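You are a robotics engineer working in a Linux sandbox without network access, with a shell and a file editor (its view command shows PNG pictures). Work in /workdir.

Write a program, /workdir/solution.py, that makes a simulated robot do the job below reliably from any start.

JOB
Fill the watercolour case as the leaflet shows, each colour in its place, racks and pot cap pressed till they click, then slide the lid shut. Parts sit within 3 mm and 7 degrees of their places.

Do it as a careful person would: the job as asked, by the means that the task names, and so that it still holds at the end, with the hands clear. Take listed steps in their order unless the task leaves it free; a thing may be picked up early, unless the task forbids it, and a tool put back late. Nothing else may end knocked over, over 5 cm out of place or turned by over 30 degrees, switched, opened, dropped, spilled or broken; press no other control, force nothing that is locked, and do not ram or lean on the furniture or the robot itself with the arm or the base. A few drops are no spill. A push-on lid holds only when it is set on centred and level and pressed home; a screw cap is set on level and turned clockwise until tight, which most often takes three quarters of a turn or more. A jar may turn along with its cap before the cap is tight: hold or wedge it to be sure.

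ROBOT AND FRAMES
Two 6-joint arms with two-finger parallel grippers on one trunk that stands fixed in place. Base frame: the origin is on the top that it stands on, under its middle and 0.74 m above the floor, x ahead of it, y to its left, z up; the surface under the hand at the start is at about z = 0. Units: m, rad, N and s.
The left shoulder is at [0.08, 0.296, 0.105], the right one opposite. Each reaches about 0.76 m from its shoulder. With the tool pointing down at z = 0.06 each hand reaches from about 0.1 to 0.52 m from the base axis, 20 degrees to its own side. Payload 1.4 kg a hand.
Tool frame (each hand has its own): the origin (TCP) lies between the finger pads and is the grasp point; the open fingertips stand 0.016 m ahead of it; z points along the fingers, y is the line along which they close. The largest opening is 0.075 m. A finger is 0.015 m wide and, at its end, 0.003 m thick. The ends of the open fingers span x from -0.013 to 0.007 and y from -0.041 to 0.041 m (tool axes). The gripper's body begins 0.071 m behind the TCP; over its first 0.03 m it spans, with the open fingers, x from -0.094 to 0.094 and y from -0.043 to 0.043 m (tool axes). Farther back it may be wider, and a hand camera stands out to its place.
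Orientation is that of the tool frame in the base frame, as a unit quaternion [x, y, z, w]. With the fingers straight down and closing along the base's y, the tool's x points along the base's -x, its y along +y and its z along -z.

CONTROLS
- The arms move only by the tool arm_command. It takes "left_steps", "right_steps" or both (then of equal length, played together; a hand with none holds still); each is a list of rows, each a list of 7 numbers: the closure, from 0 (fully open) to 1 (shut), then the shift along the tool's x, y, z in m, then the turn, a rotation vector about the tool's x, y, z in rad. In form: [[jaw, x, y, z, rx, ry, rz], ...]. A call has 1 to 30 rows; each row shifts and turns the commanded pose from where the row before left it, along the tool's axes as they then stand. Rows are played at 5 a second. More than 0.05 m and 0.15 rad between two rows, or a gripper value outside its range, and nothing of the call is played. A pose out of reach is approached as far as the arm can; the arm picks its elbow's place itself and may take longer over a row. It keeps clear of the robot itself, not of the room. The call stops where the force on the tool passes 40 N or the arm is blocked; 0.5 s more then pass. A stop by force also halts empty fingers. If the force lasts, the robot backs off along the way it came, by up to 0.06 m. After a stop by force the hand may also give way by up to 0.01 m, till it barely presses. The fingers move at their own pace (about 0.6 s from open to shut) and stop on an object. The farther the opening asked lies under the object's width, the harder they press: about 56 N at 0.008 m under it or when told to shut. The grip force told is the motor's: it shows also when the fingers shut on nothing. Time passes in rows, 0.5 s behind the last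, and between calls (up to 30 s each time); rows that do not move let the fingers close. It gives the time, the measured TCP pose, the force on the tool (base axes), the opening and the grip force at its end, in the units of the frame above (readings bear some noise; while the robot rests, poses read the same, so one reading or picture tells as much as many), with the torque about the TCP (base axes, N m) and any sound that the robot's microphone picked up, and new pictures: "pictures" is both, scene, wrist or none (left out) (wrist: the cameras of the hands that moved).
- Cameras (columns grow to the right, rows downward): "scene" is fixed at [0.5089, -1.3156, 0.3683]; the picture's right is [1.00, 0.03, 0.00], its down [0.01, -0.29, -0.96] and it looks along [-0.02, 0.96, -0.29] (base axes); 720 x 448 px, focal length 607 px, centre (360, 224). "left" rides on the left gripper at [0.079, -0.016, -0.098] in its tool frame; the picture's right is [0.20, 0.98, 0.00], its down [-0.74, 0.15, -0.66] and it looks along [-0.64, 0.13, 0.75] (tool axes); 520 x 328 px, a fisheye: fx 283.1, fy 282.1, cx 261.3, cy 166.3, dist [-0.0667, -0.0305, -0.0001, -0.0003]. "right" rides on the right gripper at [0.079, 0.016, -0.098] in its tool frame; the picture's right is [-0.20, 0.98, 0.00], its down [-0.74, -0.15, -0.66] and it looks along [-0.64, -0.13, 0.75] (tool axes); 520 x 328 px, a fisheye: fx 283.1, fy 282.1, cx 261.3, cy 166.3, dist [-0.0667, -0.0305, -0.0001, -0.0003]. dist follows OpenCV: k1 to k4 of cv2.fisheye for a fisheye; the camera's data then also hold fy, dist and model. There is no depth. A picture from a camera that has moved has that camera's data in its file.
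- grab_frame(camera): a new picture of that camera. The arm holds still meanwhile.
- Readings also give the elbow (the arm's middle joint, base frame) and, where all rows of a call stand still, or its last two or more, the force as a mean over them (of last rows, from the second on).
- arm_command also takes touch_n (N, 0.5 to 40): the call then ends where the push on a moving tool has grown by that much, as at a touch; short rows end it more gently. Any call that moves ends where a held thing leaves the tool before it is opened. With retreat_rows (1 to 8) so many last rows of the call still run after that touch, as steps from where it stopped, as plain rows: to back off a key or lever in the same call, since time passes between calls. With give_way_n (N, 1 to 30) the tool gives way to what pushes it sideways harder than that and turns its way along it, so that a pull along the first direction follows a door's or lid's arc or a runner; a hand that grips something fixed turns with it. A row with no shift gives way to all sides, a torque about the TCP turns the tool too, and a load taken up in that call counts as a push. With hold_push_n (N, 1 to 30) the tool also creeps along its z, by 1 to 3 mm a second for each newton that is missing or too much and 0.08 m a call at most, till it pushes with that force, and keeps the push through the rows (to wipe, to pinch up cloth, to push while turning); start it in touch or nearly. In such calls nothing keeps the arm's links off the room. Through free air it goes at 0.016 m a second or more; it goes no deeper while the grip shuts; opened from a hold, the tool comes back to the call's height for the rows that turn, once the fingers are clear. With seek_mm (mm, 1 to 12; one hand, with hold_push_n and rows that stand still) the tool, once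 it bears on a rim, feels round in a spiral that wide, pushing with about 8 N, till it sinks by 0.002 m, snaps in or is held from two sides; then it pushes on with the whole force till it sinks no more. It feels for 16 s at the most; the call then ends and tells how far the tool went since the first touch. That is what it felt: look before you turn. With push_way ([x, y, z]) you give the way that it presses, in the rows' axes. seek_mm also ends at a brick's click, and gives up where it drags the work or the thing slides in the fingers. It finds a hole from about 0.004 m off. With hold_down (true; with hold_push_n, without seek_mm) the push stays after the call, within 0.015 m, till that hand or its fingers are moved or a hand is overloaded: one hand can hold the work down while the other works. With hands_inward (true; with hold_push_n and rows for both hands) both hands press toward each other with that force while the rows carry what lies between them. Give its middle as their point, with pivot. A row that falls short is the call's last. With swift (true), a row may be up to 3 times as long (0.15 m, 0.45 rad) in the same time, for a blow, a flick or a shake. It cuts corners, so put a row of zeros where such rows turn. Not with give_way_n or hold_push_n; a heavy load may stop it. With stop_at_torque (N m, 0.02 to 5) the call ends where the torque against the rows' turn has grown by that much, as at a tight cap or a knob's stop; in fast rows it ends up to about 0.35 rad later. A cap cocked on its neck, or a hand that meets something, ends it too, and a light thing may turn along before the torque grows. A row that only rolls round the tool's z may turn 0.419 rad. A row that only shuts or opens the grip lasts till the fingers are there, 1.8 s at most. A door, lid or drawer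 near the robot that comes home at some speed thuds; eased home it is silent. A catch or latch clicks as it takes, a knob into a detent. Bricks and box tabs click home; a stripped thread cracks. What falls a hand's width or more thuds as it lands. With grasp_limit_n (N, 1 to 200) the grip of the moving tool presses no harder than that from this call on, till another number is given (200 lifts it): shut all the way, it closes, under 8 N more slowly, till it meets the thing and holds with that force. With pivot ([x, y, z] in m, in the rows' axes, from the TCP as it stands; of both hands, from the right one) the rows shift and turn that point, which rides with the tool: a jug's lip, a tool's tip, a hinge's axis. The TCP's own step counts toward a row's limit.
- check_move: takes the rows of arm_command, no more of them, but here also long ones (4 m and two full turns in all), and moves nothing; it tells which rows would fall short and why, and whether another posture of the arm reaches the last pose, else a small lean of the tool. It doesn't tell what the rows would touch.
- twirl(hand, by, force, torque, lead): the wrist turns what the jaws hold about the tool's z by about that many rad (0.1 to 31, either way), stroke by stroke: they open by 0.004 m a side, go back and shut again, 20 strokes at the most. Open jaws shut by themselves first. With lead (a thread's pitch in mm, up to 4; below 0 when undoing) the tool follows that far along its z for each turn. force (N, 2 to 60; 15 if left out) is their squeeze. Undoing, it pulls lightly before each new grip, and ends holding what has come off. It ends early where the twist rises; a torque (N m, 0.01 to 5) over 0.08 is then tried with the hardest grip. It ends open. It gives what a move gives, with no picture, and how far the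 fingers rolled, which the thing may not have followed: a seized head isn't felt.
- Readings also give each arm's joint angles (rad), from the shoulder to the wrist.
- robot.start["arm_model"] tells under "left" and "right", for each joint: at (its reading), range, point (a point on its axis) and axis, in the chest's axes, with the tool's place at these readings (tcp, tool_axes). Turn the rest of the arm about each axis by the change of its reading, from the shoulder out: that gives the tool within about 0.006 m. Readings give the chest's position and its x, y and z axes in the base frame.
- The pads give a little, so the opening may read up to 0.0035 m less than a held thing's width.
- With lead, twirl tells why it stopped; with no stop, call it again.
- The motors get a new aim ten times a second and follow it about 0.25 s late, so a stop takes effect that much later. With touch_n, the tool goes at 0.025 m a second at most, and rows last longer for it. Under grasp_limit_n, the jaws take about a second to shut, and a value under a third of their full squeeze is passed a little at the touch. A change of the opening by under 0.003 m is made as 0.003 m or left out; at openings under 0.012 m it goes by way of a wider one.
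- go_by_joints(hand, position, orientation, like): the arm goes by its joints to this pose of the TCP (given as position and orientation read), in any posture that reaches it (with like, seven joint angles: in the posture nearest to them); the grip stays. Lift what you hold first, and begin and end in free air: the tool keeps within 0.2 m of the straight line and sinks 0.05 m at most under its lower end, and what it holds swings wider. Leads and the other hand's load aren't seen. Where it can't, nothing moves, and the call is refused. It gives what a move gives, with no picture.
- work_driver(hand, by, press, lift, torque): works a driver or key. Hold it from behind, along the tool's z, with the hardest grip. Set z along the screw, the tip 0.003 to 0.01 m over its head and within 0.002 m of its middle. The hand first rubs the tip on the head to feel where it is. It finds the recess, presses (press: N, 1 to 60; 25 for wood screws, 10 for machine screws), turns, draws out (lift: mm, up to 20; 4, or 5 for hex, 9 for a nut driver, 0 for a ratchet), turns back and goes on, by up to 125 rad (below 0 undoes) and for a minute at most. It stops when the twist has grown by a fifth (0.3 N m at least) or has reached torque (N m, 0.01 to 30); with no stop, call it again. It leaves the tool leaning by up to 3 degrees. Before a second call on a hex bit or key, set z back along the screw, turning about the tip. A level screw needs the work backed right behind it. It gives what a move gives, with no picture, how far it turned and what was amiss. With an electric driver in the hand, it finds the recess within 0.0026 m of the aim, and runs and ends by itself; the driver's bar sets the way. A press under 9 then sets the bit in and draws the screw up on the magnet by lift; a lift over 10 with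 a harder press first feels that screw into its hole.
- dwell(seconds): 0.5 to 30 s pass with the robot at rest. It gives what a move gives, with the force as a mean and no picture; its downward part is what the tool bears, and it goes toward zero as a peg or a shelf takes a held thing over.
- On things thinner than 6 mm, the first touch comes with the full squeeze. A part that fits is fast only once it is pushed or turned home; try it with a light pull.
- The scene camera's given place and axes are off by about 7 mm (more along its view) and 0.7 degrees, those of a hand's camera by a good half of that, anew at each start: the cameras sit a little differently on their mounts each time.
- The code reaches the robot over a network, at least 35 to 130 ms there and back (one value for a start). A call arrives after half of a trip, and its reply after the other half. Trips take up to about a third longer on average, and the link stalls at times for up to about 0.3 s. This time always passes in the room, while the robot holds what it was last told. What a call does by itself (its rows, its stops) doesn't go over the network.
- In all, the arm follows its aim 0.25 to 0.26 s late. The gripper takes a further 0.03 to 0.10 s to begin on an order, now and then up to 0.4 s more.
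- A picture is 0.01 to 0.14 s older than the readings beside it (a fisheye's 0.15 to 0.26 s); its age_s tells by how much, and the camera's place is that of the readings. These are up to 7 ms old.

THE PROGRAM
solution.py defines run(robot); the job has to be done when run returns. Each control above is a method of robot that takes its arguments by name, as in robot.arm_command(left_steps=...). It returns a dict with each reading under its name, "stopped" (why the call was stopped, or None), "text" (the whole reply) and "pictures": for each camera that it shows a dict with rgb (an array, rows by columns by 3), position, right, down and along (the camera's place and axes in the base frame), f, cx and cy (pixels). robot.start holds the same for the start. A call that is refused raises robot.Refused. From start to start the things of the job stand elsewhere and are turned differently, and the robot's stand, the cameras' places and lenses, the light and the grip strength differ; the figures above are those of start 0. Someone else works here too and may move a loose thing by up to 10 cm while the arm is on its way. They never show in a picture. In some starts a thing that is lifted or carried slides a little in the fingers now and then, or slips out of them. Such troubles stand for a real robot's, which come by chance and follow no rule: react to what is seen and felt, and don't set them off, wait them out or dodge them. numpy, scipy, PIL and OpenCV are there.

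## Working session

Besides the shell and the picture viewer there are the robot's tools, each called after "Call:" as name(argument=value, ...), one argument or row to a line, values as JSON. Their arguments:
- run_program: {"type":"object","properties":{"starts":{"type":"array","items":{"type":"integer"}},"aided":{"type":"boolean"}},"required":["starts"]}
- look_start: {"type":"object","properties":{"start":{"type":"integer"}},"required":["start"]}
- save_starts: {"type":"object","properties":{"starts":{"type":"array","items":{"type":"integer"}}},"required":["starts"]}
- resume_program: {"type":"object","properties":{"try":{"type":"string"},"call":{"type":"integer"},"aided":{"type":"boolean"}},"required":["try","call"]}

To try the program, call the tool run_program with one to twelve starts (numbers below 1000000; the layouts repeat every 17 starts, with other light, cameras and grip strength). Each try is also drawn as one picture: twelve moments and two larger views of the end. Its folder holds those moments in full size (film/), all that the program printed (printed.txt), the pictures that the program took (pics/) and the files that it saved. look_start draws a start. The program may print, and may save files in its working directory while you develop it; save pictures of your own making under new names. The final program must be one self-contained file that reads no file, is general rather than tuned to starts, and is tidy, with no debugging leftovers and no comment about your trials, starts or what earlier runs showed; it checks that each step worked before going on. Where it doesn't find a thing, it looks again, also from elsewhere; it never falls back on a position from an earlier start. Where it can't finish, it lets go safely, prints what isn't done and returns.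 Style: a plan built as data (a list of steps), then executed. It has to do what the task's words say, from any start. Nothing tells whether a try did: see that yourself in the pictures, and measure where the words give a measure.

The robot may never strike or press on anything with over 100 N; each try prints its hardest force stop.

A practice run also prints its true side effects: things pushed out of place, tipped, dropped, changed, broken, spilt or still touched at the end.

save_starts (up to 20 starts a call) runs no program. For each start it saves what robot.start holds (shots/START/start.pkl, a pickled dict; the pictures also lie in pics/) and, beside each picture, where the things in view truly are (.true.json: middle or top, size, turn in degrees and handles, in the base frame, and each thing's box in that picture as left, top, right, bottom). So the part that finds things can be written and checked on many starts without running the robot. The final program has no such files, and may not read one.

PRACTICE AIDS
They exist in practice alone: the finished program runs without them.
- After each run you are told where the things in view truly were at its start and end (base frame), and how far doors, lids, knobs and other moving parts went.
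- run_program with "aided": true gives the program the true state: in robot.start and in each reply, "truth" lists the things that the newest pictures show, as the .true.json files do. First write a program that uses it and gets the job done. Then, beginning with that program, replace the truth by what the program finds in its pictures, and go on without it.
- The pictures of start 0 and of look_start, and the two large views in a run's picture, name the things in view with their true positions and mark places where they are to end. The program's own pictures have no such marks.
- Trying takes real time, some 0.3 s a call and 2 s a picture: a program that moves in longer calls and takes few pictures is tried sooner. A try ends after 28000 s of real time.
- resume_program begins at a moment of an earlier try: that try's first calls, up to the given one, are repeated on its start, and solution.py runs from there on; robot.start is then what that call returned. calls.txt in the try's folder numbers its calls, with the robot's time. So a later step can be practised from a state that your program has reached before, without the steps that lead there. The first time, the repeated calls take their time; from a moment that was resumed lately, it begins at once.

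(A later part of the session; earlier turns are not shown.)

View /workdir/pics/b.png

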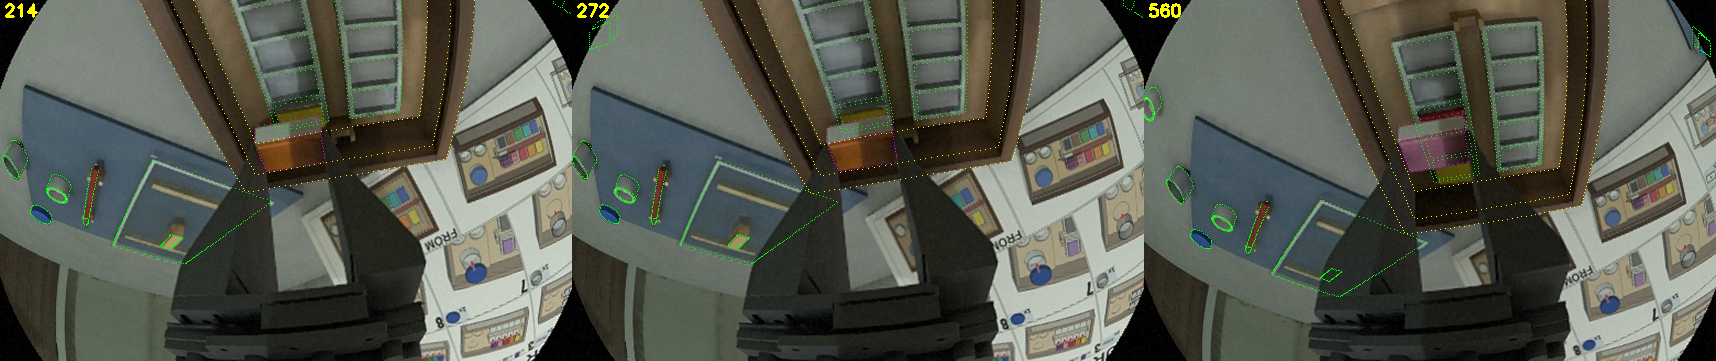

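View /workdir/pics/a.png

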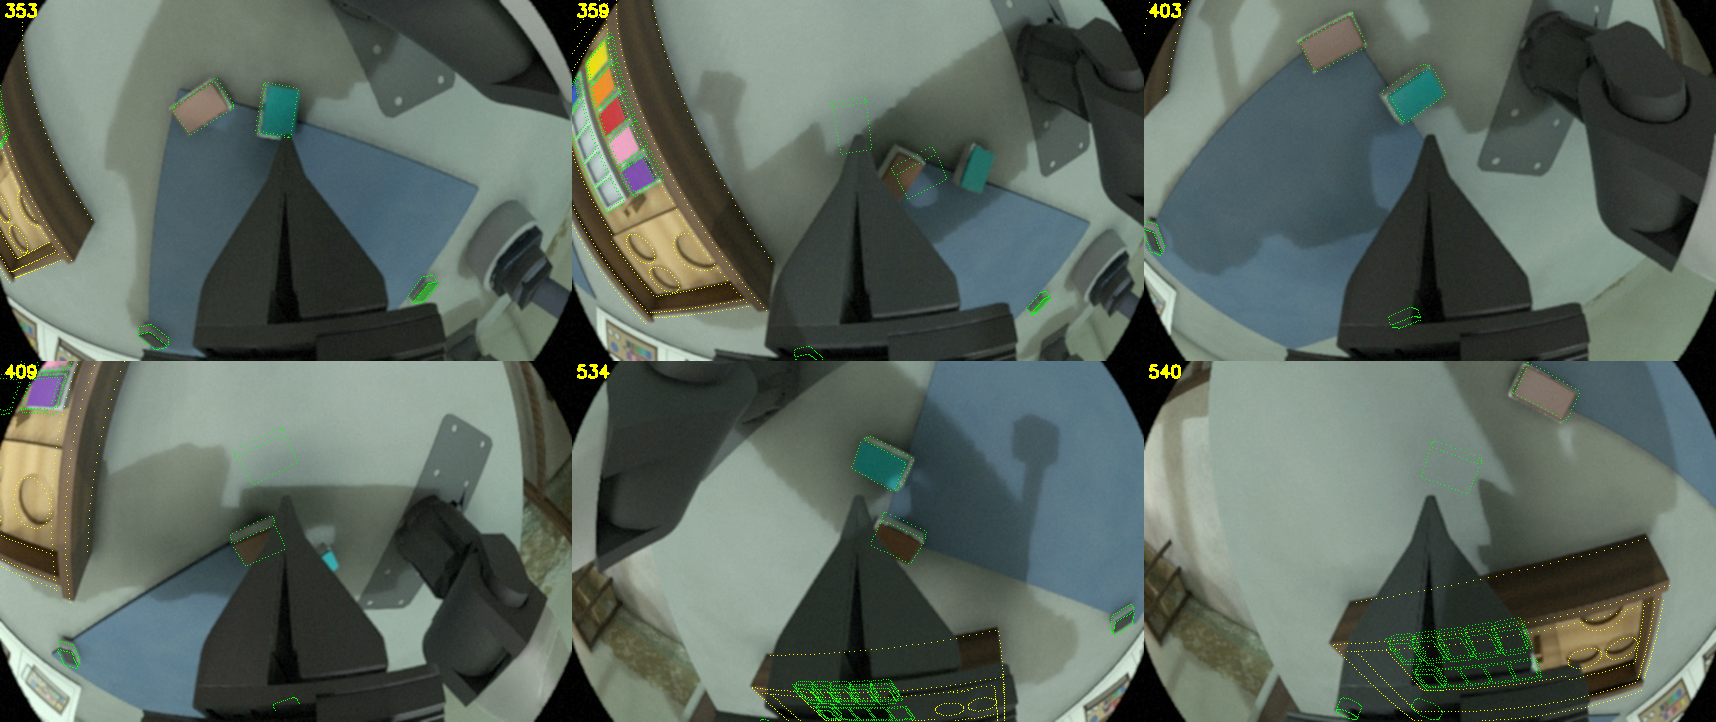

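```bash
cd /workdir && cat dl.py | head -40; cat src/g_room.py
```

```text
# load a checkpoint offline
from vw import *
import lib,types
def loadck(run,name):
    class U(pickle.Unpickler):
        def persistent_load(s,n): return None if n=='SPY' else getattr(lib,n)
    w=U(open(rundir(run)+'/ck_%s.pkl'%name,'rb')).load()[1]
    if w.room and not hasattr(w.room,'carried'): w.room.carried=[Part(k,np.eye(4)) for k in KINDS]
    for a in w.arms:
        if not hasattr(a,'nominal_root'): a.nominal_root=a.root
    return w
def mm(x): return '[%.1f %.1f %.1f | %.1f %.1f %.1f]'%(*(x[:3]/MM),*(x[3:]/DEG))
lib.note=lambda *a:print(*[mm(x) if isinstance(x,np.ndarray) and x.shape==(6,) else x for x in a])


# ---------------------------------------------------------------- the room and ways through it

WALL = 0.17
SLATS = [((13, y - 4, 0), (113, y + 4, 14)) for y in (75, -75)]
BRUSH_RESTS = [((-57, y - 3, 0), (-39, y + 3, 13.5)) for y in (55, -48)]
PRONGS = [((x - 2, y - 3, 0), (x + 2, y + 3, 20)) for x in (-55, -41) for y in (55, -48)]
FORKS = [((x - 3, -7.5, 0), (x + 3, 7.5, 34)) for x in (-110, 26.5)]
UPRIGHT, FOLDED, TUCKED = np.array([[0, -0.15, 1.7, 1.3, 0, 0], [0, -0.75, 2.15, 1.2, 0, 0], [0, -0.72, 1.2, 1.4, 0, 0]])
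HEADROOM = 0.02


def moved(arm, q, way):
    """Angles near q that shift the tool by about a way."""
    J = jacobian(arm.root, q, forward(arm.root, q)[:3, 3]) * np.array([1, 1, 1, 0.15, 0.15, 0.15])[:, None]
    q = q + J.T @ np.linalg.solve(J @ J.T + 0.0005 * np.eye(6), np.r_[way, 0, 0, 0])
    return np.clip(q, JOINT_LOW + arm.bend(q) + 0.02, JOINT_HIGH + arm.bend(q) - 0.02)


class Room:
    """What is known to stand where, and how clear of it an arm stays."""

    def __init__(self, arms, bench):
        self.arms, self.bench = arms, bench
        self.leaflet, self.leaflet_doubt = bench, (0.035, 0.15)
        self.wall = WALL - 0.02     # till the bench has been measured
        self.boards, self.case, self.parts = [], None, []
        self.mishaps = []       # the tool's poses at troubles, to be shunned
        self.phantoms = []      # the kinds and places of parts that a close look didn't find
        self.lost = []          # parts as they were last seen, that haven't turned up since
        self.carried = []       # parts that have been in a hand
        self.random = np.random.default_rng(0)

    def other(self, arm):
        return self.arms[1 - self.arms.index(arm)]

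    def bodies(self, arm, q):
        """Balls round the parts of the robot that may stand in the way of an arm's camera."""
        return np.vstack([MAST_BALLS, arm_balls(arm.root, q)[0], self.other(arm).balls()])

    def look(self, arm):
        return arm.look(self.bodies(arm, arm.q))

    def put_case(self, T):
        self.case.T = level(T)
        for part in self.parts:
            if part.seat is not None:
                part.T = self.case.T @ part.seat

    def missing(self, kind):
        return kind.count - sum(part.kind is kind for part in self.parts)

    def vacant(self, part):
        """Whether a part could be where it seems to be, and not in another one or in a wall of the case."""
        others = [other for other in self.parts if other.kind is not LID_KIND
                  and not (other.kind is HOLDERS.get(part.kind) and other.seat is not None)]
        balls = placed(inv(self.case.T) @ part.T, part.kind.balls)
        depth = max((balls[:, 3] - box_distance(balls[:, :3], *MM * np.array(wall))).max() for wall in CASE_WALLS[:4])
        return depth < 0.0035 and not any(part.overlaps(other) for other in others)

    def bears(self, part):
        """Whether a part in the case lies on something, and not in a seated pan."""
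        points = apply(part.T, part.kind.surface)
        gaps = [box_distance(apply(inv(pan.T), points) - pan.kind.middle, -pan.kind.half, pan.kind.half).min()
                for pan in self.parts if pan.kind is PAN_KIND and pan.seat is not None]
        return min(gaps, default=0) > -0.0035 and (points[:, 2] - self.support(points, 0.003)).min() < 0.006

    def name_paints(self):
        for pan, name in match_paints(self.parts)[0].items():
            pan.colour = name

    def behind_walls(self, points, eye):
        return behind(apply(inv(self.case.T), points), apply(inv(self.case.T), eye), CASE_WALLS[:4])

    def ground(self, points, soft=0.001, grow=0.0):
        """The height of the table or board under points."""
        half = MM * np.array(BOARD_SIZE) + grow
        beside = [box_distance(apply(inv(board.T), points)[..., :2], -half, half) for board in self.boards]
        return MM * BOARD_HEIGHT * ramp(np.min(beside, 0), soft, -soft)

    def furniture(self):
        """The boards and the case as boxes: a pose, and a low and a high corner in mm."""
        if self.case is None:
            return [(self.bench, (-600, -750, 0), (0, 750, CASE_HEIGHT))]
        return ([(board.T, *board.kind.boxes[0]) for board in self.boards]
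                + [(self.boards[1].T, *box) for box in SLATS + BRUSH_RESTS]
                + [(self.case.T, *box) for box in CASE_WALLS + FORKS])

    def boxes(self, skip=()):
        prongs = [(board.T, *box) for board in self.boards[1:] for box in PRONGS]
        return self.furniture() + prongs + [(part.T, *box) for part in self.parts if part not in skip for box in part.kind.boxes]

    def support(self, points, grow):
        """The height of what lies under points, loose parts aside, with each thing grown a little."""
        heights = np.zeros(len(points))
        for T, low, high in self.furniture() + [(part.T, *part.kind.boxes[0]) for part in self.parts if part.seat is not None]:
            over = box_distance(apply(inv(T), points)[:, :2], MM * np.array(low[:2]), MM * np.array(high[:2])) < grow
            heights[over] = np.maximum(heights[over], T[2, 3] + MM * high[2])
        return heights

    def settled(self, kind, T, grow=0.0):
        """The pose in which a part comes to rest if let down from the level pose T."""
        points = apply(T, kind.surface)
        points = points[points[:, 2] < points[:, 2].min() + 0.0008]
        support = self.support(points, grow)
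        middle, slope = apply(T, kind.middle), np.zeros(2)
        for step in (0.07, 0.012, 0.002):
            slopes = slope + step * np.c_[(*combinations(around(6, 1), around(6, 1)),)]
            lifts = (support - points[:, 2] - slopes @ (points - middle)[:, :2].T).max(1)
            best = (lifts + 0.0005 * norm(slopes)).argmin()
            slope = slopes[best]
        return pose(middle + lifts[best] * UP) @ rot((slope[1], -slope[0], 0)) @ pose(-middle) @ T

    def low_gap(self, balls, boxes):
        """The gap between balls and the table with these boxes on it, as far as it is small."""
        gaps = balls[..., 2] - balls[..., 3]
        low = gaps < MM * CASE_HEIGHT + 2 * HEADROOM
        near, least = balls[low], gaps[low]
        for T, *corners in boxes if len(near) else ():
            corners = MM * np.array(corners)
            centre, size = apply(T, corners.mean(0)), norm(corners[1] - corners[0]) / 2 + 2 * HEADROOM
            close = norm(near[:, :2] - centre[:2]) - near[:, 3] < size
            gap = box_distance(apply(inv(T), near[close, :3]), *corners) - near[close, 3]
            least[close] = np.minimum(least[close], gap)
        gaps[low] = least
        return gaps.min(-1)

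    def plan_gap(self, poses, outline, boxes):
        """Seen from above, how far an outline at each pose stays from boxes, the robot, the leaflet and the table's edge."""
        depth, width = np.array(self.leaflet_doubt) / MM
        boxes = boxes + [(pose(arm.root), *upright(*FOOT / MM)) for arm in self.arms] + [(np.eye(4), *upright(70, 70, 0))]
        boxes.append((self.leaflet, (-depth, -LEAFLET_WIDTH - width, 0), (300, LEAFLET_WIDTH + width, 0)))
        gaps, size = np.full(len(poses), 2 * HEADROOM), norm(outline).max() + 2 * HEADROOM
        for T, low, high, sign in [(*box, 1) for box in boxes] + [(self.bench, (-570, -700), (WALL / MM, 700), -1)]:
            def gap(points):
                return sign * box_distance(points[..., :2], MM * np.array(low[:2]), MM * np.array(high[:2]))
            near = (gaps > -0.03) & (gap(apply(inv(T), poses[:, :3, 3])) < size)
            gaps[near] = np.minimum(gaps[near], in_batches(lambda some: gap(apply(inv(T) @ some, outline)).min(-1), poses[near], 1000))
        return gaps

    def high_gap(self, balls):
        """The gap between balls and the leaflet, the wall and the camera mast."""
        x, y, z = np.moveaxis(apply(inv(self.leaflet), balls[..., :3]), -1, 0)
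        (back, top), (depth, width) = MM * np.array(LEAFLET_TOP), self.leaflet_doubt
        leaflet = np.max([(z * back - x * top) / np.hypot(back, top) - depth, np.abs(y) - MM * LEAFLET_WIDTH - width, z - top - depth], 0)
        wall = self.wall - apply(inv(self.bench), balls[..., :3])[..., 0]
        return np.minimum((np.minimum(leaflet, wall) - balls[..., 3]).min(-1), ball_gap(balls, MAST_BALLS))

    def clearance(self, arm, q, gap, load=None, boxes=None, planning=False):
        """How clear of everything an arm is at each of the angles q, with load as balls in the tool frame."""
        upper, fore, tool = arm_balls(arm.root, q)
        balls = hand_balls(arm.side, gap) if load is None else np.vstack([load, hand_balls(arm.side, gap)])
        hand = placed(tool, balls)
        whole = np.concatenate([hand[..., ::2, :], hand[..., -1:, :], fore, upper[..., 3:, :]], -2)
        other = self.other(arm)
        other = other.outline(self.parked(other) if planning else other.q)
        return np.min([self.low_gap(np.concatenate([hand, fore[..., -2:, :]], -2), self.boxes([arm.held]) if boxes is None else boxes),
                       self.high_gap(whole), ball_gap(whole, other) - 0.035,
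                       2 * arm.self_gap(q, gap), 0.7 * arm.slack(q)], 0)

    def way_out(self, arm, q, length):
        """The shift of the tool, upward or aslant, that gets an arm clearest from some angles."""
        ways = length * unit(UP + np.vstack([0 * UP, *apply(rot_z(np.arange(8) * np.pi / 4), np.outer((0.5, 1.2), (1, 0, 0)))]))
        paths = np.array([np.linspace(q, moved(arm, q, way), 7) for way in ways])
        gaps = np.minimum(self.clearance(arm, paths, arm.gap, arm.load), np.linspace(0.004, 0.03, 7))
        return ways[(gaps.mean(1) + 0.008 * ways[:, 2] / length).argmax()]

    def route(self, arm, goal):
        """Angles that lead to goal with headroom, which is less only near the ends; short steps where it is small."""
        start, random = arm.q, self.random
        gap = max(arm.gap, arm.opening)
        boxes = self.boxes([arm.held]) + [(self.bench, (-600, -750, 0), (0, 750, CASE_HEIGHT - 15))]    # the case may be anywhere

        def paced(vias):
            path = [start, *vias, goal]
            legs = [np.linspace(a, b, 3 + int(40 * np.abs(a - b) @ (0.7, 0.6, 0.5, 0.3, 0.3, 0.15))) for a, b in zip(path, path[1:])]
            q = np.vstack(legs)
            if arm.slack(q).min() < min(0.01, arm.slack(start)):
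                return None
            gaps = self.clearance(arm, q, gap, arm.load, boxes)
            needed = [gaps[end] - 0.002 + 0.03 * np.abs(q - q[end]).max(1) for end in (0, -1)]
            if np.any(gaps < np.minimum(np.min(needed, 0), HEADROOM)):
                return None
            poses = forward(arm.root, q)
            steps = between(poses[:-1], poses[1:])
            lengths = np.max([norm(steps[:, :3]), 0.3 * norm(steps[:, 3:]), 0.3 * np.abs(np.diff(q, axis=0)).max(1)], 0)
            rows = np.r_[0, np.cumsum(lengths / np.clip(0.8 * gaps[1:], 0.01, 0.037))]
            return np.transpose([np.interp(np.linspace(0, rows[-1], int(rows[-1]) + 2)[1:], rows, angles) for angles in q.T])

        def folded(q, like):
            return np.r_[q[0], like[1:5], q[5]]

        tries = [[]]
        for way in [height * UP for height in (0.02, 0.045, 0.08, 0.13)] + [self.way_out(arm, start, 0.05)]:
            a, b = moved(arm, start, way), moved(arm, goal, way)
            tries += [[a], [b], [a, b]]
        ends = [(start, goal), [moved(arm, q, self.way_out(arm, q, 0.06)) for q in (start, goal)]]
        for like in (posture(0.3, 0.17, 8), posture(0.17, 0.16, 5), FOLDED, TUCKED):
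            for first, last in ends:
                a, b = folded(first, like), folded(last, like)
                tries += [[first, *vias, last] for vias in ([a], [b], [a, b])]
        for count in [1] * 30 + [2] * 120 + [3] * 60:
            yaws = np.sort(random.uniform(min(start[0], goal[0]) - 0.6, max(start[0], goal[0]) + 0.6, count))
            first, last = ends[random.integers(2)]
            tries.append([first, *(np.r_[yaw, random.choice([FOLDED, TUCKED, posture(random.uniform(0.16, 0.4), 0.17, 8)])[1:5],
                                         random.choice([start[5], goal[5], random.uniform(-2, 2)])]
                                   for yaw in yaws[::1 if goal[0] > start[0] else -1]), last])
        for vias in tries:
            if (path := paced(vias)) is not None:
                return path
        raise Shortfall(f"the {arm.name} arm has no free way")

    def travel(self, arm, goal, **options):
        for last_try in (False, False, True):
            with suppress(() if last_try else Shortfall):
                arm.sync()
                return arm.follow(self.route(arm, goal), **options)

    def parked(self, arm):
        """The angles that turn an arm away from the other one, folded over its base if there is little room."""
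        yaws = np.outer(arm.side * np.array([1.5, 1.8, 2.1, 2.4, 1.1, 0.7, 0.3, 0, -0.4, -0.8]), np.eye(6)[0])
        goals = np.vstack([UPRIGHT + yaws[:5], TUCKED + yaws])
        return goals[np.argmax([min(self.high_gap(arm.outline(q)), 4 * HEADROOM) + 0.05 * q[1] for q in goals])]
```

```bash
cd /workdir && cat > t166.py <<'E'
from dl import *
from lib import *
w=loadck('076_start227','t0');room=w.room;arm=w.busy;part=arm.held
step=PLAN[6];case=room.case.T
for equal in part.kind.symmetry:
    ways,worths=entries(step);ways=case@ways@equal@inv(arm.hold)
    load = np.c_[apply(arm.hold, part.kind.rim), np.zeros(len(part.kind.rim))]
    boxes = [box for box in room.boxes([part]) if (box[0][2, 3] + MM * box[2][2]) > MM * (step.seat[2] + step.rim + 1.5)]
    q=inverse(arm.root,ways)
    print((room.clearance(arm,q[:,[0,1,2,-1]],arm.gap,None,boxes).min(1)/MM).round(1))
    print((room.low_gap(placed(ways[:,:3],load),boxes).min(1)/MM).round(1))
    for b in boxes:
        g=room.low_gap(placed(ways[:,:3],load),[b]).min(1).max()
        if g<.004: print(g,(inv(case)@b[0])[:3,3]/MM,b[1:],b[0][2,3]+MM*b[2][2])
print(case[2,3],step.seat,step.rim)
E
python3 t166.py; cat src/d_arm.py | sed -n 1,140p
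```

```text
[-655.4 -652.3 -649.2 -759.7 -759.7 -759.7    nan    nan    nan    nan    nan    nan]
[-0.8  0.9  2.7 -0.8  0.9  2.7  6.5  4.8  3.1  6.5  4.8  3.1]
[5.1 6.8 8.6 5.1 6.9 8.7 nan nan nan nan nan nan]
[-0.8  0.9  2.7 -0.8  0.9  2.7  6.5  4.8  3.1  6.5  4.8  3.1]
0.0 (-65.7, 26, 14) 7


# ---------------------------------------------------------------- one arm

FULL_GAP = 0.075
PAD = np.array([0.00075, 0, 0.0125])    # the point of the pads that takes a part, in the tool frame
PLAY = 0.001 * np.array([3.5, 1, 0.5, 2.5, 3.5, 2])      # a link trails its motor by this much
STIFFNESS = np.array([80, 80, 80, 10, 10, 10])           # of the motors, in N m per rad
OFFSETS, SAG, MOUNT, ROOT = slice(0, 6), slice(6, 9), slice(9, 15), slice(15, 18)
ERROR_DOUBT = np.array([0.03] + [0.05] * 5 + [0.03] * 3 + [0.004] * 3 + [0.012] * 3 + [0.002] * 3)
MIDWAY = posture(0.34, 0.12, 0)     # here the readings miss the tool's place by little, however they miss its turn


def levers(q):
    """How far out the hand hangs from the shoulder, the elbow and the wrist, in the joints' places."""
    slope = q[..., 1] + q[..., 2] - np.pi / 2
    wrist = -0.13 * np.sin(slope + q[..., 3] - np.pi / 2)
    elbow = wrist + FOREARM[0] * np.cos(slope) + FOREARM[1] * np.sin(slope)
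    return np.stack([elbow + UPPER_ARM * np.sin(q[..., 1]), elbow, wrist], -1)


class Arm:
    """An arm with what is known of its errors. Joint angles are the links' true ones unless named motor or aim."""

    def __init__(self, robot, name):
        self.robot, self.name, self.side = robot, name, 1 if name == "left" else -1
        points = robot.start["arm_model"][name]["point"]
        self.root = np.round(robot.start["chest position"], 2) * (1, 1, 0) + (*points[0][:2], robot.start["chest position"][2])
        self.nominal_root, self.errors = self.root, np.zeros(len(ERROR_DOUBT))
        self.motor, self.way = None, np.zeros(6)
        self.clicks = 0                 # of parts that it heard click home, less those that it heard pop out
        self.read(robot.start)
        self.nominal_mount = inv(forward(self.root, self.motor)) @ View(robot.start["pictures"][name]).T
        self.aim, self.synced = self.motor.copy(), False
        self.rub, self.stops = np.ones(6), np.full(6, 2)    # each joint's friction over the usual, and from how many stops
        self.opening = self.gap
        self.held = self.hold = None    # the part in the fingers, and its pose in the tool frame
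        self.grasp = None               # how it was taken
        self.gain = np.ones(3)          # the camera's white balance
        self.probe = View(robot.start["pictures"][name])    # to try out what a picture would show
        self.probe.T = self.mount
        self.probe.blocked |= self.probe.cover([np.vstack(finger_hulls(gap)[:4]) for gap in (0, FULL_GAP)] + finger_hulls(0)[4:], 4)
        self.probe.blocked[:12] = self.probe.blocked[-12:] = True

    def read(self, reply):
        j, s = reply[self.name + "_joint angles"], self.side
        motor = np.array([-s * j[0], j[1], j[3], j[4], s * (j[5] - np.pi / 2), s * j[6]])
        position = forward(self.nominal_root, motor)[:3, 3]
        J = jacobian(self.nominal_root, motor, position)[:3]
        motor += J.T @ np.linalg.solve(J @ J.T + 0.02 * np.eye(3), reply[self.name + "_position"] - position)
        if self.motor is not None:
            self.way = np.clip(self.way + (motor - self.motor) / np.maximum(PLAY, 0.002), -1, 1)
        self.motor, self.reply = motor, reply
        self.gap = reply[self.name + "_finger_gap"]
        self.listen(reply)

    def listen(self, reply):
        heard = reply.get("heard") or ""
        self.clicks += heard.count("snap") - heard.count("pop")
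        return reply

    def bend(self, q):
        """True minus motor angles, without the play."""
        bend = np.zeros(np.shape(q)) + self.errors[OFFSETS]
        bend[..., 1:4] += self.errors[SAG] * levers(q)
        return bend

    def correct(self, step):
        """Add a step to the errors, and place the arm's root to suit them."""
        self.errors = self.errors + step
        read, bent = forward(self.root, np.array([MIDWAY, MIDWAY + self.bend(MIDWAY)]))[:, :3, 3]
        self.root = self.nominal_root + read - bent + self.errors[ROOT]

    def joints(self, motor, way):
        return motor + self.bend(motor) - PLAY * way

    @property
    def q(self):
        return self.joints(self.motor, self.way)

    @property
    def tool(self):
        return forward(self.root, self.q)

    @property
    def mount(self):
        return nudge(self.nominal_mount, self.errors[MOUNT])

    @property
    def load(self):
        """Balls round what is held, in the tool frame."""
        return None if self.held is None else placed(self.hold, self.held.kind.balls)

    @property
    def empty(self):
        """Whether the fingers have shut farther than what they took would let them."""
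        return self.gap < max(self.grasp.width - 0.005, 0.001)

    def friction(self, q):
        """How far a moving motor trails its aim."""
        shoulder, _, wrist = np.abs(levers(q))
        return 0.001 * self.rub * (7, np.clip(66 * shoulder - 2, 8, 30), 18, 13 + 35 * wrist, 13, 14)

    def strain(self, q, point, force):
        """How far the motors must be aimed past their angles for a point of the tool to exert a force."""
        return jacobian(self.root, q, apply(forward(self.root, q), point))[:3].T @ force / STIFFNESS

    def give(self, way):
        """How far the pads give way to a newton along a way."""
        return self.strain(self.q, PAD, way) ** 2 @ STIFFNESS

    def droop(self, q):
        """How far the weight of the arm and of what it holds takes the motors past their aim."""
        load = 0 if self.held is None else self.strain(q, self.hold[:3, 3], self.held.kind.weight * UP)
        return np.r_[0, levers(q) * (0.014, 0.005, 0.02), 0, 0] - load

    def lag(self):
        """How far the motors trail their aim, in units of their friction."""
        return (self.aim + self.droop(self.q) - self.motor) / self.friction(self.q)

    def slack(self, q):
        """How far the motors stay from their limits at these angles; -1 where there are none."""
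        motor = q - self.bend(q)
        return np.nan_to_num(np.minimum(motor - JOINT_LOW, JOINT_HIGH - motor).min(-1), nan=-1)

    def self_gap(self, q, gap):
        """How clear of the robot itself the hand is for the controller, which goes by the motors' angles."""
        upper, _, tool = arm_balls(self.nominal_root, q - self.bend(q))
        hand = placed(tool, hand_balls(self.side, gap))
        foot = (box_distance(hand[..., :3] - self.nominal_root * (1, 1, 0), -FOOT, FOOT) - hand[..., 3]).min(-1)
        return np.min([foot, ball_gap(hand, upper[..., 2:, :]), ball_gap(hand, MAST_BALLS[:10])], 0)

    def balls(self):
        upper, fore, tool = arm_balls(self.root, self.q)
        return np.vstack([upper, fore, placed(tool, hand_balls(self.side, self.gap))])

    def outline(self, q):
        """Fewer and larger balls round the arm at some angles."""
        upper, fore, tool = arm_balls(self.root, q)
        return np.vstack([upper, fore, placed(tool, HAND_OUTLINE)])
```

```bash
cd /workdir && cat > /tmp/e.py <<'E'
from ed import *
sub('src/l_worker.py','''            best = (np.minimum(gaps, 0.004) + 0.1 * gaps + worths - 0.0015 * tried).argmax()
''','''            best = (np.minimum(gaps, 0.004) + 0.1 * gaps + 2 * np.minimum(gaps, 0) - (gaps < -0.002) + worths - 0.0015 * tried).argmax()
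''')
E
python3 /tmp/e.py; cat src/j_slides.py | sed -n 1,110p; sed -n 95,216p src/j_grasps.py
```

```text
# ---------------------------------------------------------------- dragging with a fingertip

SLANTS = np.array([rot_y(-pitch) @ rot_x(side) @ DOWN @ rot_z(roll) for pitch, side, roll in zip(*combinations(
    np.array([-60, -45, -30, -15, 0, 15, 30, 40, 50, 56, 62]) * DEG, np.array([0, -20, 20]) * DEG,
    np.array([0, -45, 45, -90, 90, -110, 110]) * DEG))])


def fingertip(tools):
    """The point of the shut fingers that touches first, in the tool frame."""
    corners = np.vstack([TIP + (0, side, 0) for side in (0.002, -0.002)])
    weights = np.exp(-(tools[..., 2, :3] @ corners.T) / 0.002)
    return weights @ corners / weights.sum(-1, keepdims=True)


@dataclass
class Drag:
    arm: Arm
    part: Part
    tool: np.ndarray        # as the fingertip touches
    way: np.ndarray
    gain: float


def dragged(part, points, ways):
    """Where a thing gets to when points of it are drawn along ways: it trails behind them."""
    levers = (points - part.middle)[..., :2]
    askew = wrap(heading(ways) - heading(levers))
    rate = ramp(norm(levers), 0.008, 0.02) * norm(levers) / (norm(levers) ** 2 + (0.6 * norm(part.kind.half[:2])) ** 2)
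    turn = askew - 2 * np.arctan(np.tan(askew / 2) * np.exp(-rate * norm(ways)))
    return pose(points + ways) @ rot_z(turn) @ pose(-points) @ part.T


def remoteness(room, arms, kind, poses):
    """About how hard a part is to take at each pose: too far, askew out there or by the robot's foot."""
    middles, costs = apply(poses, kind.middle), []
    for arm in arms:
        out = (middles - arm.root)[..., :2]
        askew = np.sin(yaw_of(poses) - heading(out)) * (not kind.round)
        costs.append((np.maximum(norm(out) - 0.4, 0) / 0.15) ** 2 + 3 * ramp(norm(out), 0.5, 0.68) * askew ** 2)
    near = [box_distance((middles - arm.root)[..., :2], -FOOT[:2], FOOT[:2]) for arm in room.arms] + [norm(middles[..., :2]) - 0.06]
    return np.min(costs, 0) + 3 * ramp(np.min(near, 0), 0.1, 0)


def gains_at(room, part, poses, cost_of, boxes, riders=()):
    """What is gained by drawing a thing, with others on it, to each of some poses, which lie in rows along the ways that lead there."""
    outline = np.vstack([apply(inv(part.T) @ thing.T, thing.kind.rim[::2]) for thing in (part, *riders)])
    gaps = room.plan_gap(np.concatenate([[part.T], poses.reshape(-1, 4, 4)]), outline, boxes)
    free = np.cumprod(gaps[1:].reshape(poses.shape[:-2]) > min(gaps[0] - 0.001, 0.004), -1) > 0
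    room_gained = np.minimum(gaps[1:], 0.025).reshape(free.shape) - min(gaps[0], 0.025)
    return np.where(free, cost_of(part.T) - cost_of(poses) + 12 * room_gained, -np.inf)


def fan(count):
    """Level ways in all directions, in so many steps each."""
    return apply(rot_z(np.arange(24) * np.pi / 12), np.outer(np.arange(1, count + 1), (0.012, 0, 0)))


def board_path(room, board, cost_of):
    """The straight, free way for a board that lowers the cost of its pose most; None if there is little to gain."""
    ways, boxes = fan(13), [(thing.T, *thing.kind.boxes[0]) for thing in (room.case, *room.boards) if thing is not board]
    riders = [part for part in room.parts if part.seat is None and board.covers(part, 0.02)]
    gains = gains_at(room, board, pose(ways) @ board.T, cost_of, boxes, riders) - 12 * norm(ways)
    best = np.unravel_index(gains.argmax(), gains.shape)
    return slide(board.T, pose(ways[best]) @ board.T) if gains[best] > 0.5 else None


def best_drag(room, arms, part, cost_of):
    """The drag of a part that lowers the cost of its pose most; None if there is none."""
    kind, underside = part.kind, apply(part.T, part.kind.corners)[:, 2].min()

    def lies_over(T, low, high):
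        return box_distance(apply(inv(T) @ part.T, kind.surface)[:, :2], MM * np.array(low[:2]), MM * np.array(high[:2])).min() < -0.004

    in_the_way = [(T, low, high) for T, low, high in room.boxes([part]) if T[2, 3] + MM * high[2] > underside + 0.002
                  and not (kind in (LID_KIND, RACK_KIND) and lies_over(T, low, high))]
    ups = np.sign(part.T[2, :3]) * (np.abs(part.T[2, :3]) == np.abs(part.T[2, :3]).max())
    spots = np.c_[(*combinations(*(up * half if up else around(max(half - 0.015, 0), 0.04) for up, half in zip(ups, kind.half))),)]
    points, ways = apply(part.T, kind.middle + spots), fan(8)
    gains = gains_at(room, part, dragged(part, points[:, None, None], ways), cost_of, in_the_way)
    gains -= 2 * norm(ways) + 3 * norm(spots * (ups == 0))[:, None, None]
    boxes = room.boxes([part]) + [(part.T, *box) for box in kind.boxes[1:]]

    @cache
    def touches(arm, spot):
        tools = rot_z(heading(points[spot] - arm.root)) @ SLANTS
        tools = pose(points[spot]) @ tools @ pose(-fingertip(tools))
        costs = tool_costs(room, arm, shift(z=0.003) @ tools, 0, boxes)
        return tools[np.isfinite(costs)], costs[np.isfinite(costs)]

    best = None
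    for index in zip(*np.unravel_index(np.argsort(-gains, None), gains.shape)):
        if gains[index] < max(0.3, best.gain + 0.2 if best else 0):
            break
        for arm in arms:
            tools, costs = touches(arm, index[0])
            if len(tools):
                ends = pose(ways[index[1:]] * np.array([[0.5], [1]]) + 0.003 * UP)[:, None] @ tools
                costs = 0.1 * (costs + tool_costs(room, arm, ends, 0, boxes).max(0))
                if gains[index] - costs.min() > (best.gain if best else 0):
                    best = Drag(arm, part, tools[costs.argmin()], ways[index[1:]], gains[index] - costs.min())
    return best


# ---------------------------------------------------------------- making room for the lid

CASE_RIM = loop(rectangle(CASE_LENGTH, CASE_WIDTH, 0), ANY, 12)[:, :3]
LID_SHUT = shift(MM * (LID[0] - INNER_LENGTH), 0, MM * GROOVE[0])
LID_CORNER = MM * np.array([-LID[0], LID[1], 0])
    """How awkward each grasp of a part is at each of its poses."""
    openings = np.array([grasp.opening - 0.004 * seating for grasp in grasps])
    tools = poses @ np.array([grasp.T if taking else grasp.shut for grasp in grasps])[:, None]
    costs = np.zeros(tools.shape[:2]) + np.array([[grasp.cost if taking else 0] for grasp in grasps])
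    for opening in np.unique(openings):
        costs[openings == opening] += tool_costs(room, arm, tools[openings == opening], opening, boxes, 0.14 if seating else 0.02)
    return costs


def uneven(room, kind, poses):
    """Whether a part at each pose would lie on or by the edge of a board."""
    rim = kind.rim[::4]
    return np.ptp(room.ground(apply(poses, rim + 0.008 * unit(rim * (1, 1, 0)))), axis=-1) > 0


def free_places(room, part, arms):
    """A few level poses on even ground, clear of other things, that the arms reach with ease."""
    kind, points = part.kind, bench_points(room)
    points[:, 2] = room.ground(points)
    boxes = [(T, np.subtract(low, high[2] / 2), np.add(high, high[2] / 2)) for T, low, high in room.boxes([part]) if high[2] > BOARD_HEIGHT]
    reaches = np.array([norm(points[:, :2] - arm.root[:2]) for arm in arms])
    places = []
    for arm, reach in zip(arms, reaches):
        for yaw in [0] if kind.round else np.arange(0, (2 if kind is BRUSH_KIND else 1) * np.pi, np.pi / 4):
            poses = pose(points) @ rot_z(heading(points - arm.root) + yaw)
            gaps = room.plan_gap(poses, kind.rim, boxes)
            costs = np.where(gaps > 0.008, 3 * ramp(gaps, 0.04, 0.005), np.inf) + 3 * uneven(room, kind, poses)
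            for off in (reach - 0.3, reach - 0.41, reach - 0.52, np.abs(reaches - 0.33).max(0)):
                best = (costs + 8 * np.abs(off) + norm(points - part.middle)).argmin()
                places += [poses[best]] * bool(np.isfinite(costs[best]))
                costs = costs + ramp(norm(points - points[best]), 0.1, 0.03)
    return places


@dataclass
class Move:
    arm: Arm
    grasp: Grasp
    start: np.ndarray       # of the part's equal poses at either end, those that the grasp goes with
    end: np.ndarray
    cost: float = 0.0       # of taking the part
    last: bool = False      # whether it ends in the seat


def leaning(kind, T, place, degrees):
    """A part at rest at T, and the same tipped onto its edges by so much, about the axes of a level place."""
    middle = apply(T, kind.middle)
    poses = pose(middle) @ rot(degrees * DEG * np.vstack([0 * UP, place[:3, :2].T, -place[:3, :2].T])) @ pose(-middle) @ T
    lows = apply(poses, kind.rim)[..., 2].min(-1)
    return pose(np.outer(lows[0] - lows, UP)) @ poses


def first_move(room, arms, part, seat, fitters=()):
    """The first of the easiest moves, with regrasps where needed, by which one of the fitters seats a part.

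    Without a seat the part is to stand upright anywhere. None if there are no such moves.
    """
    kind, holder = part.kind, next((arm for arm in arms if arm.held is part), None)
    grasps = [grasp for grasp in GRASPS[kind.name] if part.T[2, 2] > 0.9 or not grasp.by_rim]
    if holder:      # its fingertips may meet the ground a little before the part does
        grasps.append(replace(holder.grasp, shut=inv(holder.hold) @ shift(z=-0.003), cost=np.inf, fitting=np.inf))
    toppled = len(kind.rests) > 1 and bool(holder or part.T[2, 2] < 0.7)

    def options(poses, taking, skip=(), seating=False):
        """By arm and grasp, the least cost at some poses, of which the first is preferred, and the equal pose that has it."""
        poses = (np.reshape(poses, (-1, 1, 4, 4)) @ kind.symmetry).reshape(-1, 4, 4)
        costs = np.array([grasp_costs(room, arm, grasps, poses, room.boxes([part, *skip]), taking, seating) for arm in arms])
        costs[..., len(kind.symmetry):] += 1
        tools = poses @ np.array([grasp.T for grasp in grasps])[:, None]
        top = apply(poses[0], kind.middle) + np.abs(poses[0, 2, :3]) @ kind.half * UP
        for lookouts in [tools] * (seating or taking) + [hover(tools)] * taking:
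            eyes = np.array([apply(lookouts, arm.mount[:3, 3]) for arm in arms]).reshape(-1, 3)
            costs += 0.7 * room.behind_walls(eyes, top).reshape(costs.shape)
        return [costs.min(-1), poses[costs.argmin(-1)]]

    def stop(place, rest, lean):
        """The options for setting the part down on a place and for taking it again."""
        T = room.settled(kind, place @ rest)
        return options(leaning(kind, T, place, lean) if toppled else T, False), options(T, True)

    def price(a, b):
        return 1.5 + (a[0] + b[0]).min()

    here, goals = options(part.T, True), []
    if holder:
        here[0] = np.where([[arm is holder and grasp is grasps[-1] for grasp in grasps] for arm in arms], 0, np.inf)
    if seat is not None:
        beneath = [other for other in room.parts if other.seat is not None and other.kind is HOLDERS.get(kind)
                   and norm((other.T - seat)[:2, 3]) < other.kind.half.max()]
        goals = [options(seat, False, beneath, True)]
        goals[0][0] = 2 * goals[0][0] + [[grasp.fitting if arm in fitters else np.inf for grasp in grasps] for arm in arms]
    ways = [(price(here, goal), goal) for goal in goals]
    if np.isfinite(here[0]).any() and min([cost for cost, _ in ways], default=np.inf) > 3.5:
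        places = free_places(room, part, arms)
        stops = [stop(place, kind.rests[0], 28) for place in places]
        onward = [(min((price(up, goal) for goal in goals), default=0), down) for down, up in stops]
        ways += [(price(here, down) + cost, down) for cost, down in onward]
        if not any(np.isfinite(cost) for cost, _ in ways):
            ends, lean = HALF_TURN + np.pi / 2 * kind.round, 0 if kind is CAP_KIND else 20
            stops += [stop(place @ rot_z(end), rest, lean) for place in places for end in ends for rest in kind.rests[1:3] * toppled]
            ways += [(price(here, down) + min(price(up, stand) + cost for cost, stand in onward), down) for down, up in stops]
    cost, there = min(ways, key=lambda way: way[0], default=(np.inf, None))
    if not np.isfinite(cost):
        return None
    best = np.unravel_index((here[0] + there[0]).argmin(), here[0].shape)
    return Move(arms[best[0]], grasps[best[1]], here[1][best], there[1][best], here[0][best], any(there is goal for goal in goals))


def farthest_move(room, arms, part, path):
    """The move that slides a thing farthest along a path of poses, and the poses that it takes it through."""
    grasps, options = [grasp for grasp in GRASPS[part.kind.name] if np.array_equal(grasp.T, grasp.shut)], []
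    for arm in arms:
        for poses in path @ part.kind.symmetry[:, None]:
            tools = poses[:, None] @ np.array([grasp.T for grasp in grasps])
            costs = tool_costs(room, arm, tools[0], grasps[0].opening, room.boxes([part]))
            able = np.isfinite(tool_costs(room, arm, tools, grasps[0].opening, []))
            for grasp, cost, count, T in zip(grasps, costs, np.cumprod(able, 0).sum(0), tools[0]):
                options.append((cost + grasp.cost + 3 * norm(T[:3, 3] - arm.root) - count, arm, grasp, poses[:count]))
    cost, arm, grasp, poses = min(options, key=lambda option: option[0])
    if not np.isfinite(cost) or len(poses) < 2:
        raise Trouble(f"the {part.kind.name} is out of reach")
    return Move(arm, grasp, poses[0], poses[-1]), poses
```

```bash
cd /workdir && ./build.sh && cat > t167.py <<'E'
from dl import *
from lib import *
for ck in ('s11','t1','t2','t3','t4'):
    w=loadck('076_start224',ck);room=w.room
    for p in room.parts+room.lost:
        if p.kind is PAN_KIND and p.seat is None and p.middle[0]<.12 and p.middle[1]<-.05: print(ck,p.colour,p.middle.round(3),(apply(inv(room.boards[0].T),p.middle)/MM).round(),'tilt %.0f'%(tilt_of(p.T)/DEG),p.drags)
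w=loadck('076_start224','s11');room=w.room
p=[p for p in room.parts if p.colour=='teal'][0]
print(yaw_of(room.boards[0].T)/DEG,room.boards[0].T[:3,3])
m=first_move(room,w.hands,p,room.case.T@PLAN[11].T,w.hands);print(m and (m.cost,m.last,m.grasp.width,tilt_of(m.start@m.grasp.T@DOWN)/DEG))
print(AWKWARD)
E
python3 t167.py; grep -n "def tool_costs" -A22 src/j_grasps.py; grep -h "== drag pan\|== drag [a-z]* gain" -A6 runs/07[16]*/notes.txt | grep "== drag\|spot\|TROUBLE" | cut -c1-100 | awk '/== drag/{printf "\n%s %s:",$4,$NF} /spot/{printf " %s/%s",$5,$NF} /TROUBLE/{printf " TROUBLE"}' | grep -v "^lid\|^cap\|^rack\|^well" | tr -d "[]',"
```

```text
42.07049089821914 [ 0.2259 -0.0908  0.    ]
None
3.0
77:def tool_costs(room, arm, tools, opening, boxes, leeway=0.02):
78-    """How awkward it is to bring the tool to each pose from its hover; infinite where that can't be done."""
79-    q = inverse(arm.root, np.array([tools, hover(tools, 0.012), hover(tools)]))
80-    slack, tilt = arm.slack(q).min(0), tilt_of(tools @ DOWN)
81-    costs, able = np.full(slack.shape, np.inf), (slack > leeway) & (tilt < 65 * DEG)
82-    if able.any():
83-        q = q[:, able]
84-        gaps = in_batches(lambda some: room.clearance(arm, some, opening, None, boxes, planning=True), q.swapaxes(0, 1), 100).T
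85-        gaps[0] += 0.002
86-        costs[able] = (np.where(gaps.min(0) > 0.002, ramp(gaps.min(0), 0.006, 0.002) + 2 * ramp(gaps[1:].min(0), 0.006, 0.002), np.inf)
87-                       + 3 * ramp(arm.self_gap(q[0], opening), 0.014, 0.003) + 1.5 * ramp((q - arm.bend(q))[0, :, 2], 0.7, 0.42)
88-                       + 0.03 * np.abs(q[0, :, 4:]) @ (3, 1))
89-    for T in room.mishaps:
90-        costs += 1.5 * ramp(norm(tools[..., :3, 3] - T[:3, 3]), 0.12, 0.07) * ramp(norm(norm(tools[..., :3, :3] - T[:3, :3])), 0.6, 0.15)
91-    return costs + (tilt / (45 * DEG)) ** 2 + 0.6 * ramp(slack, 0.25, 0.02)
92-
93-
94-def grasp_costs(room, arm, grasps, poses, boxes, taking, seating):
95-    """How awkward each grasp of a part is at each of its poses."""
96-    openings = np.array([grasp.opening - 0.004 * seating for grasp in grasps])
97-    tools = poses @ np.array([grasp.T if taking else grasp.shut for grasp in grasps])[:, None]
98-    costs = np.zeros(tools.shape[:2]) + np.array([[grasp.cost if taking else 0] for grasp in grasps])
99-    for opening in np.unique(openings):

teal 15: 0.80/12 0.16/0
teal 25: 0.79/12 0.09/0
teal 25: 0.72/5 0.72/0
brown 36: 0.78/0 0.13/0
red 36: 0.78/0 0.09/0
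blue 30: 0.86/21 0.26/0
blue 30: 0.85/36 0.15/0
black 15: 0.79/15 0.11/0
red 15: 0.89/12 0.15/0
red 25: 0.86/12 0.13/0
red 30: 0.75/0 0.84/0
purple 30: 0.82/0 0.81/0
brown 25: 0.66/0 0.75/0
teal 15: 0.82/27 0.23/16
teal 15: 0.75/17 0.18/0
teal 15: 0.80/15 0.06/0
teal 25: 0.74/12 0.11/0
pan 15: 0.76/90 0.20/90 TROUBLE
purple 15: 0.79/26 0.36/0
purple 15: 0.58/19 0.11/0
purple 15: 0.83/0 0.77/0
brown 25: 0.70/1 0.66/0
purple 15: 0.85/22 0.13/0
```

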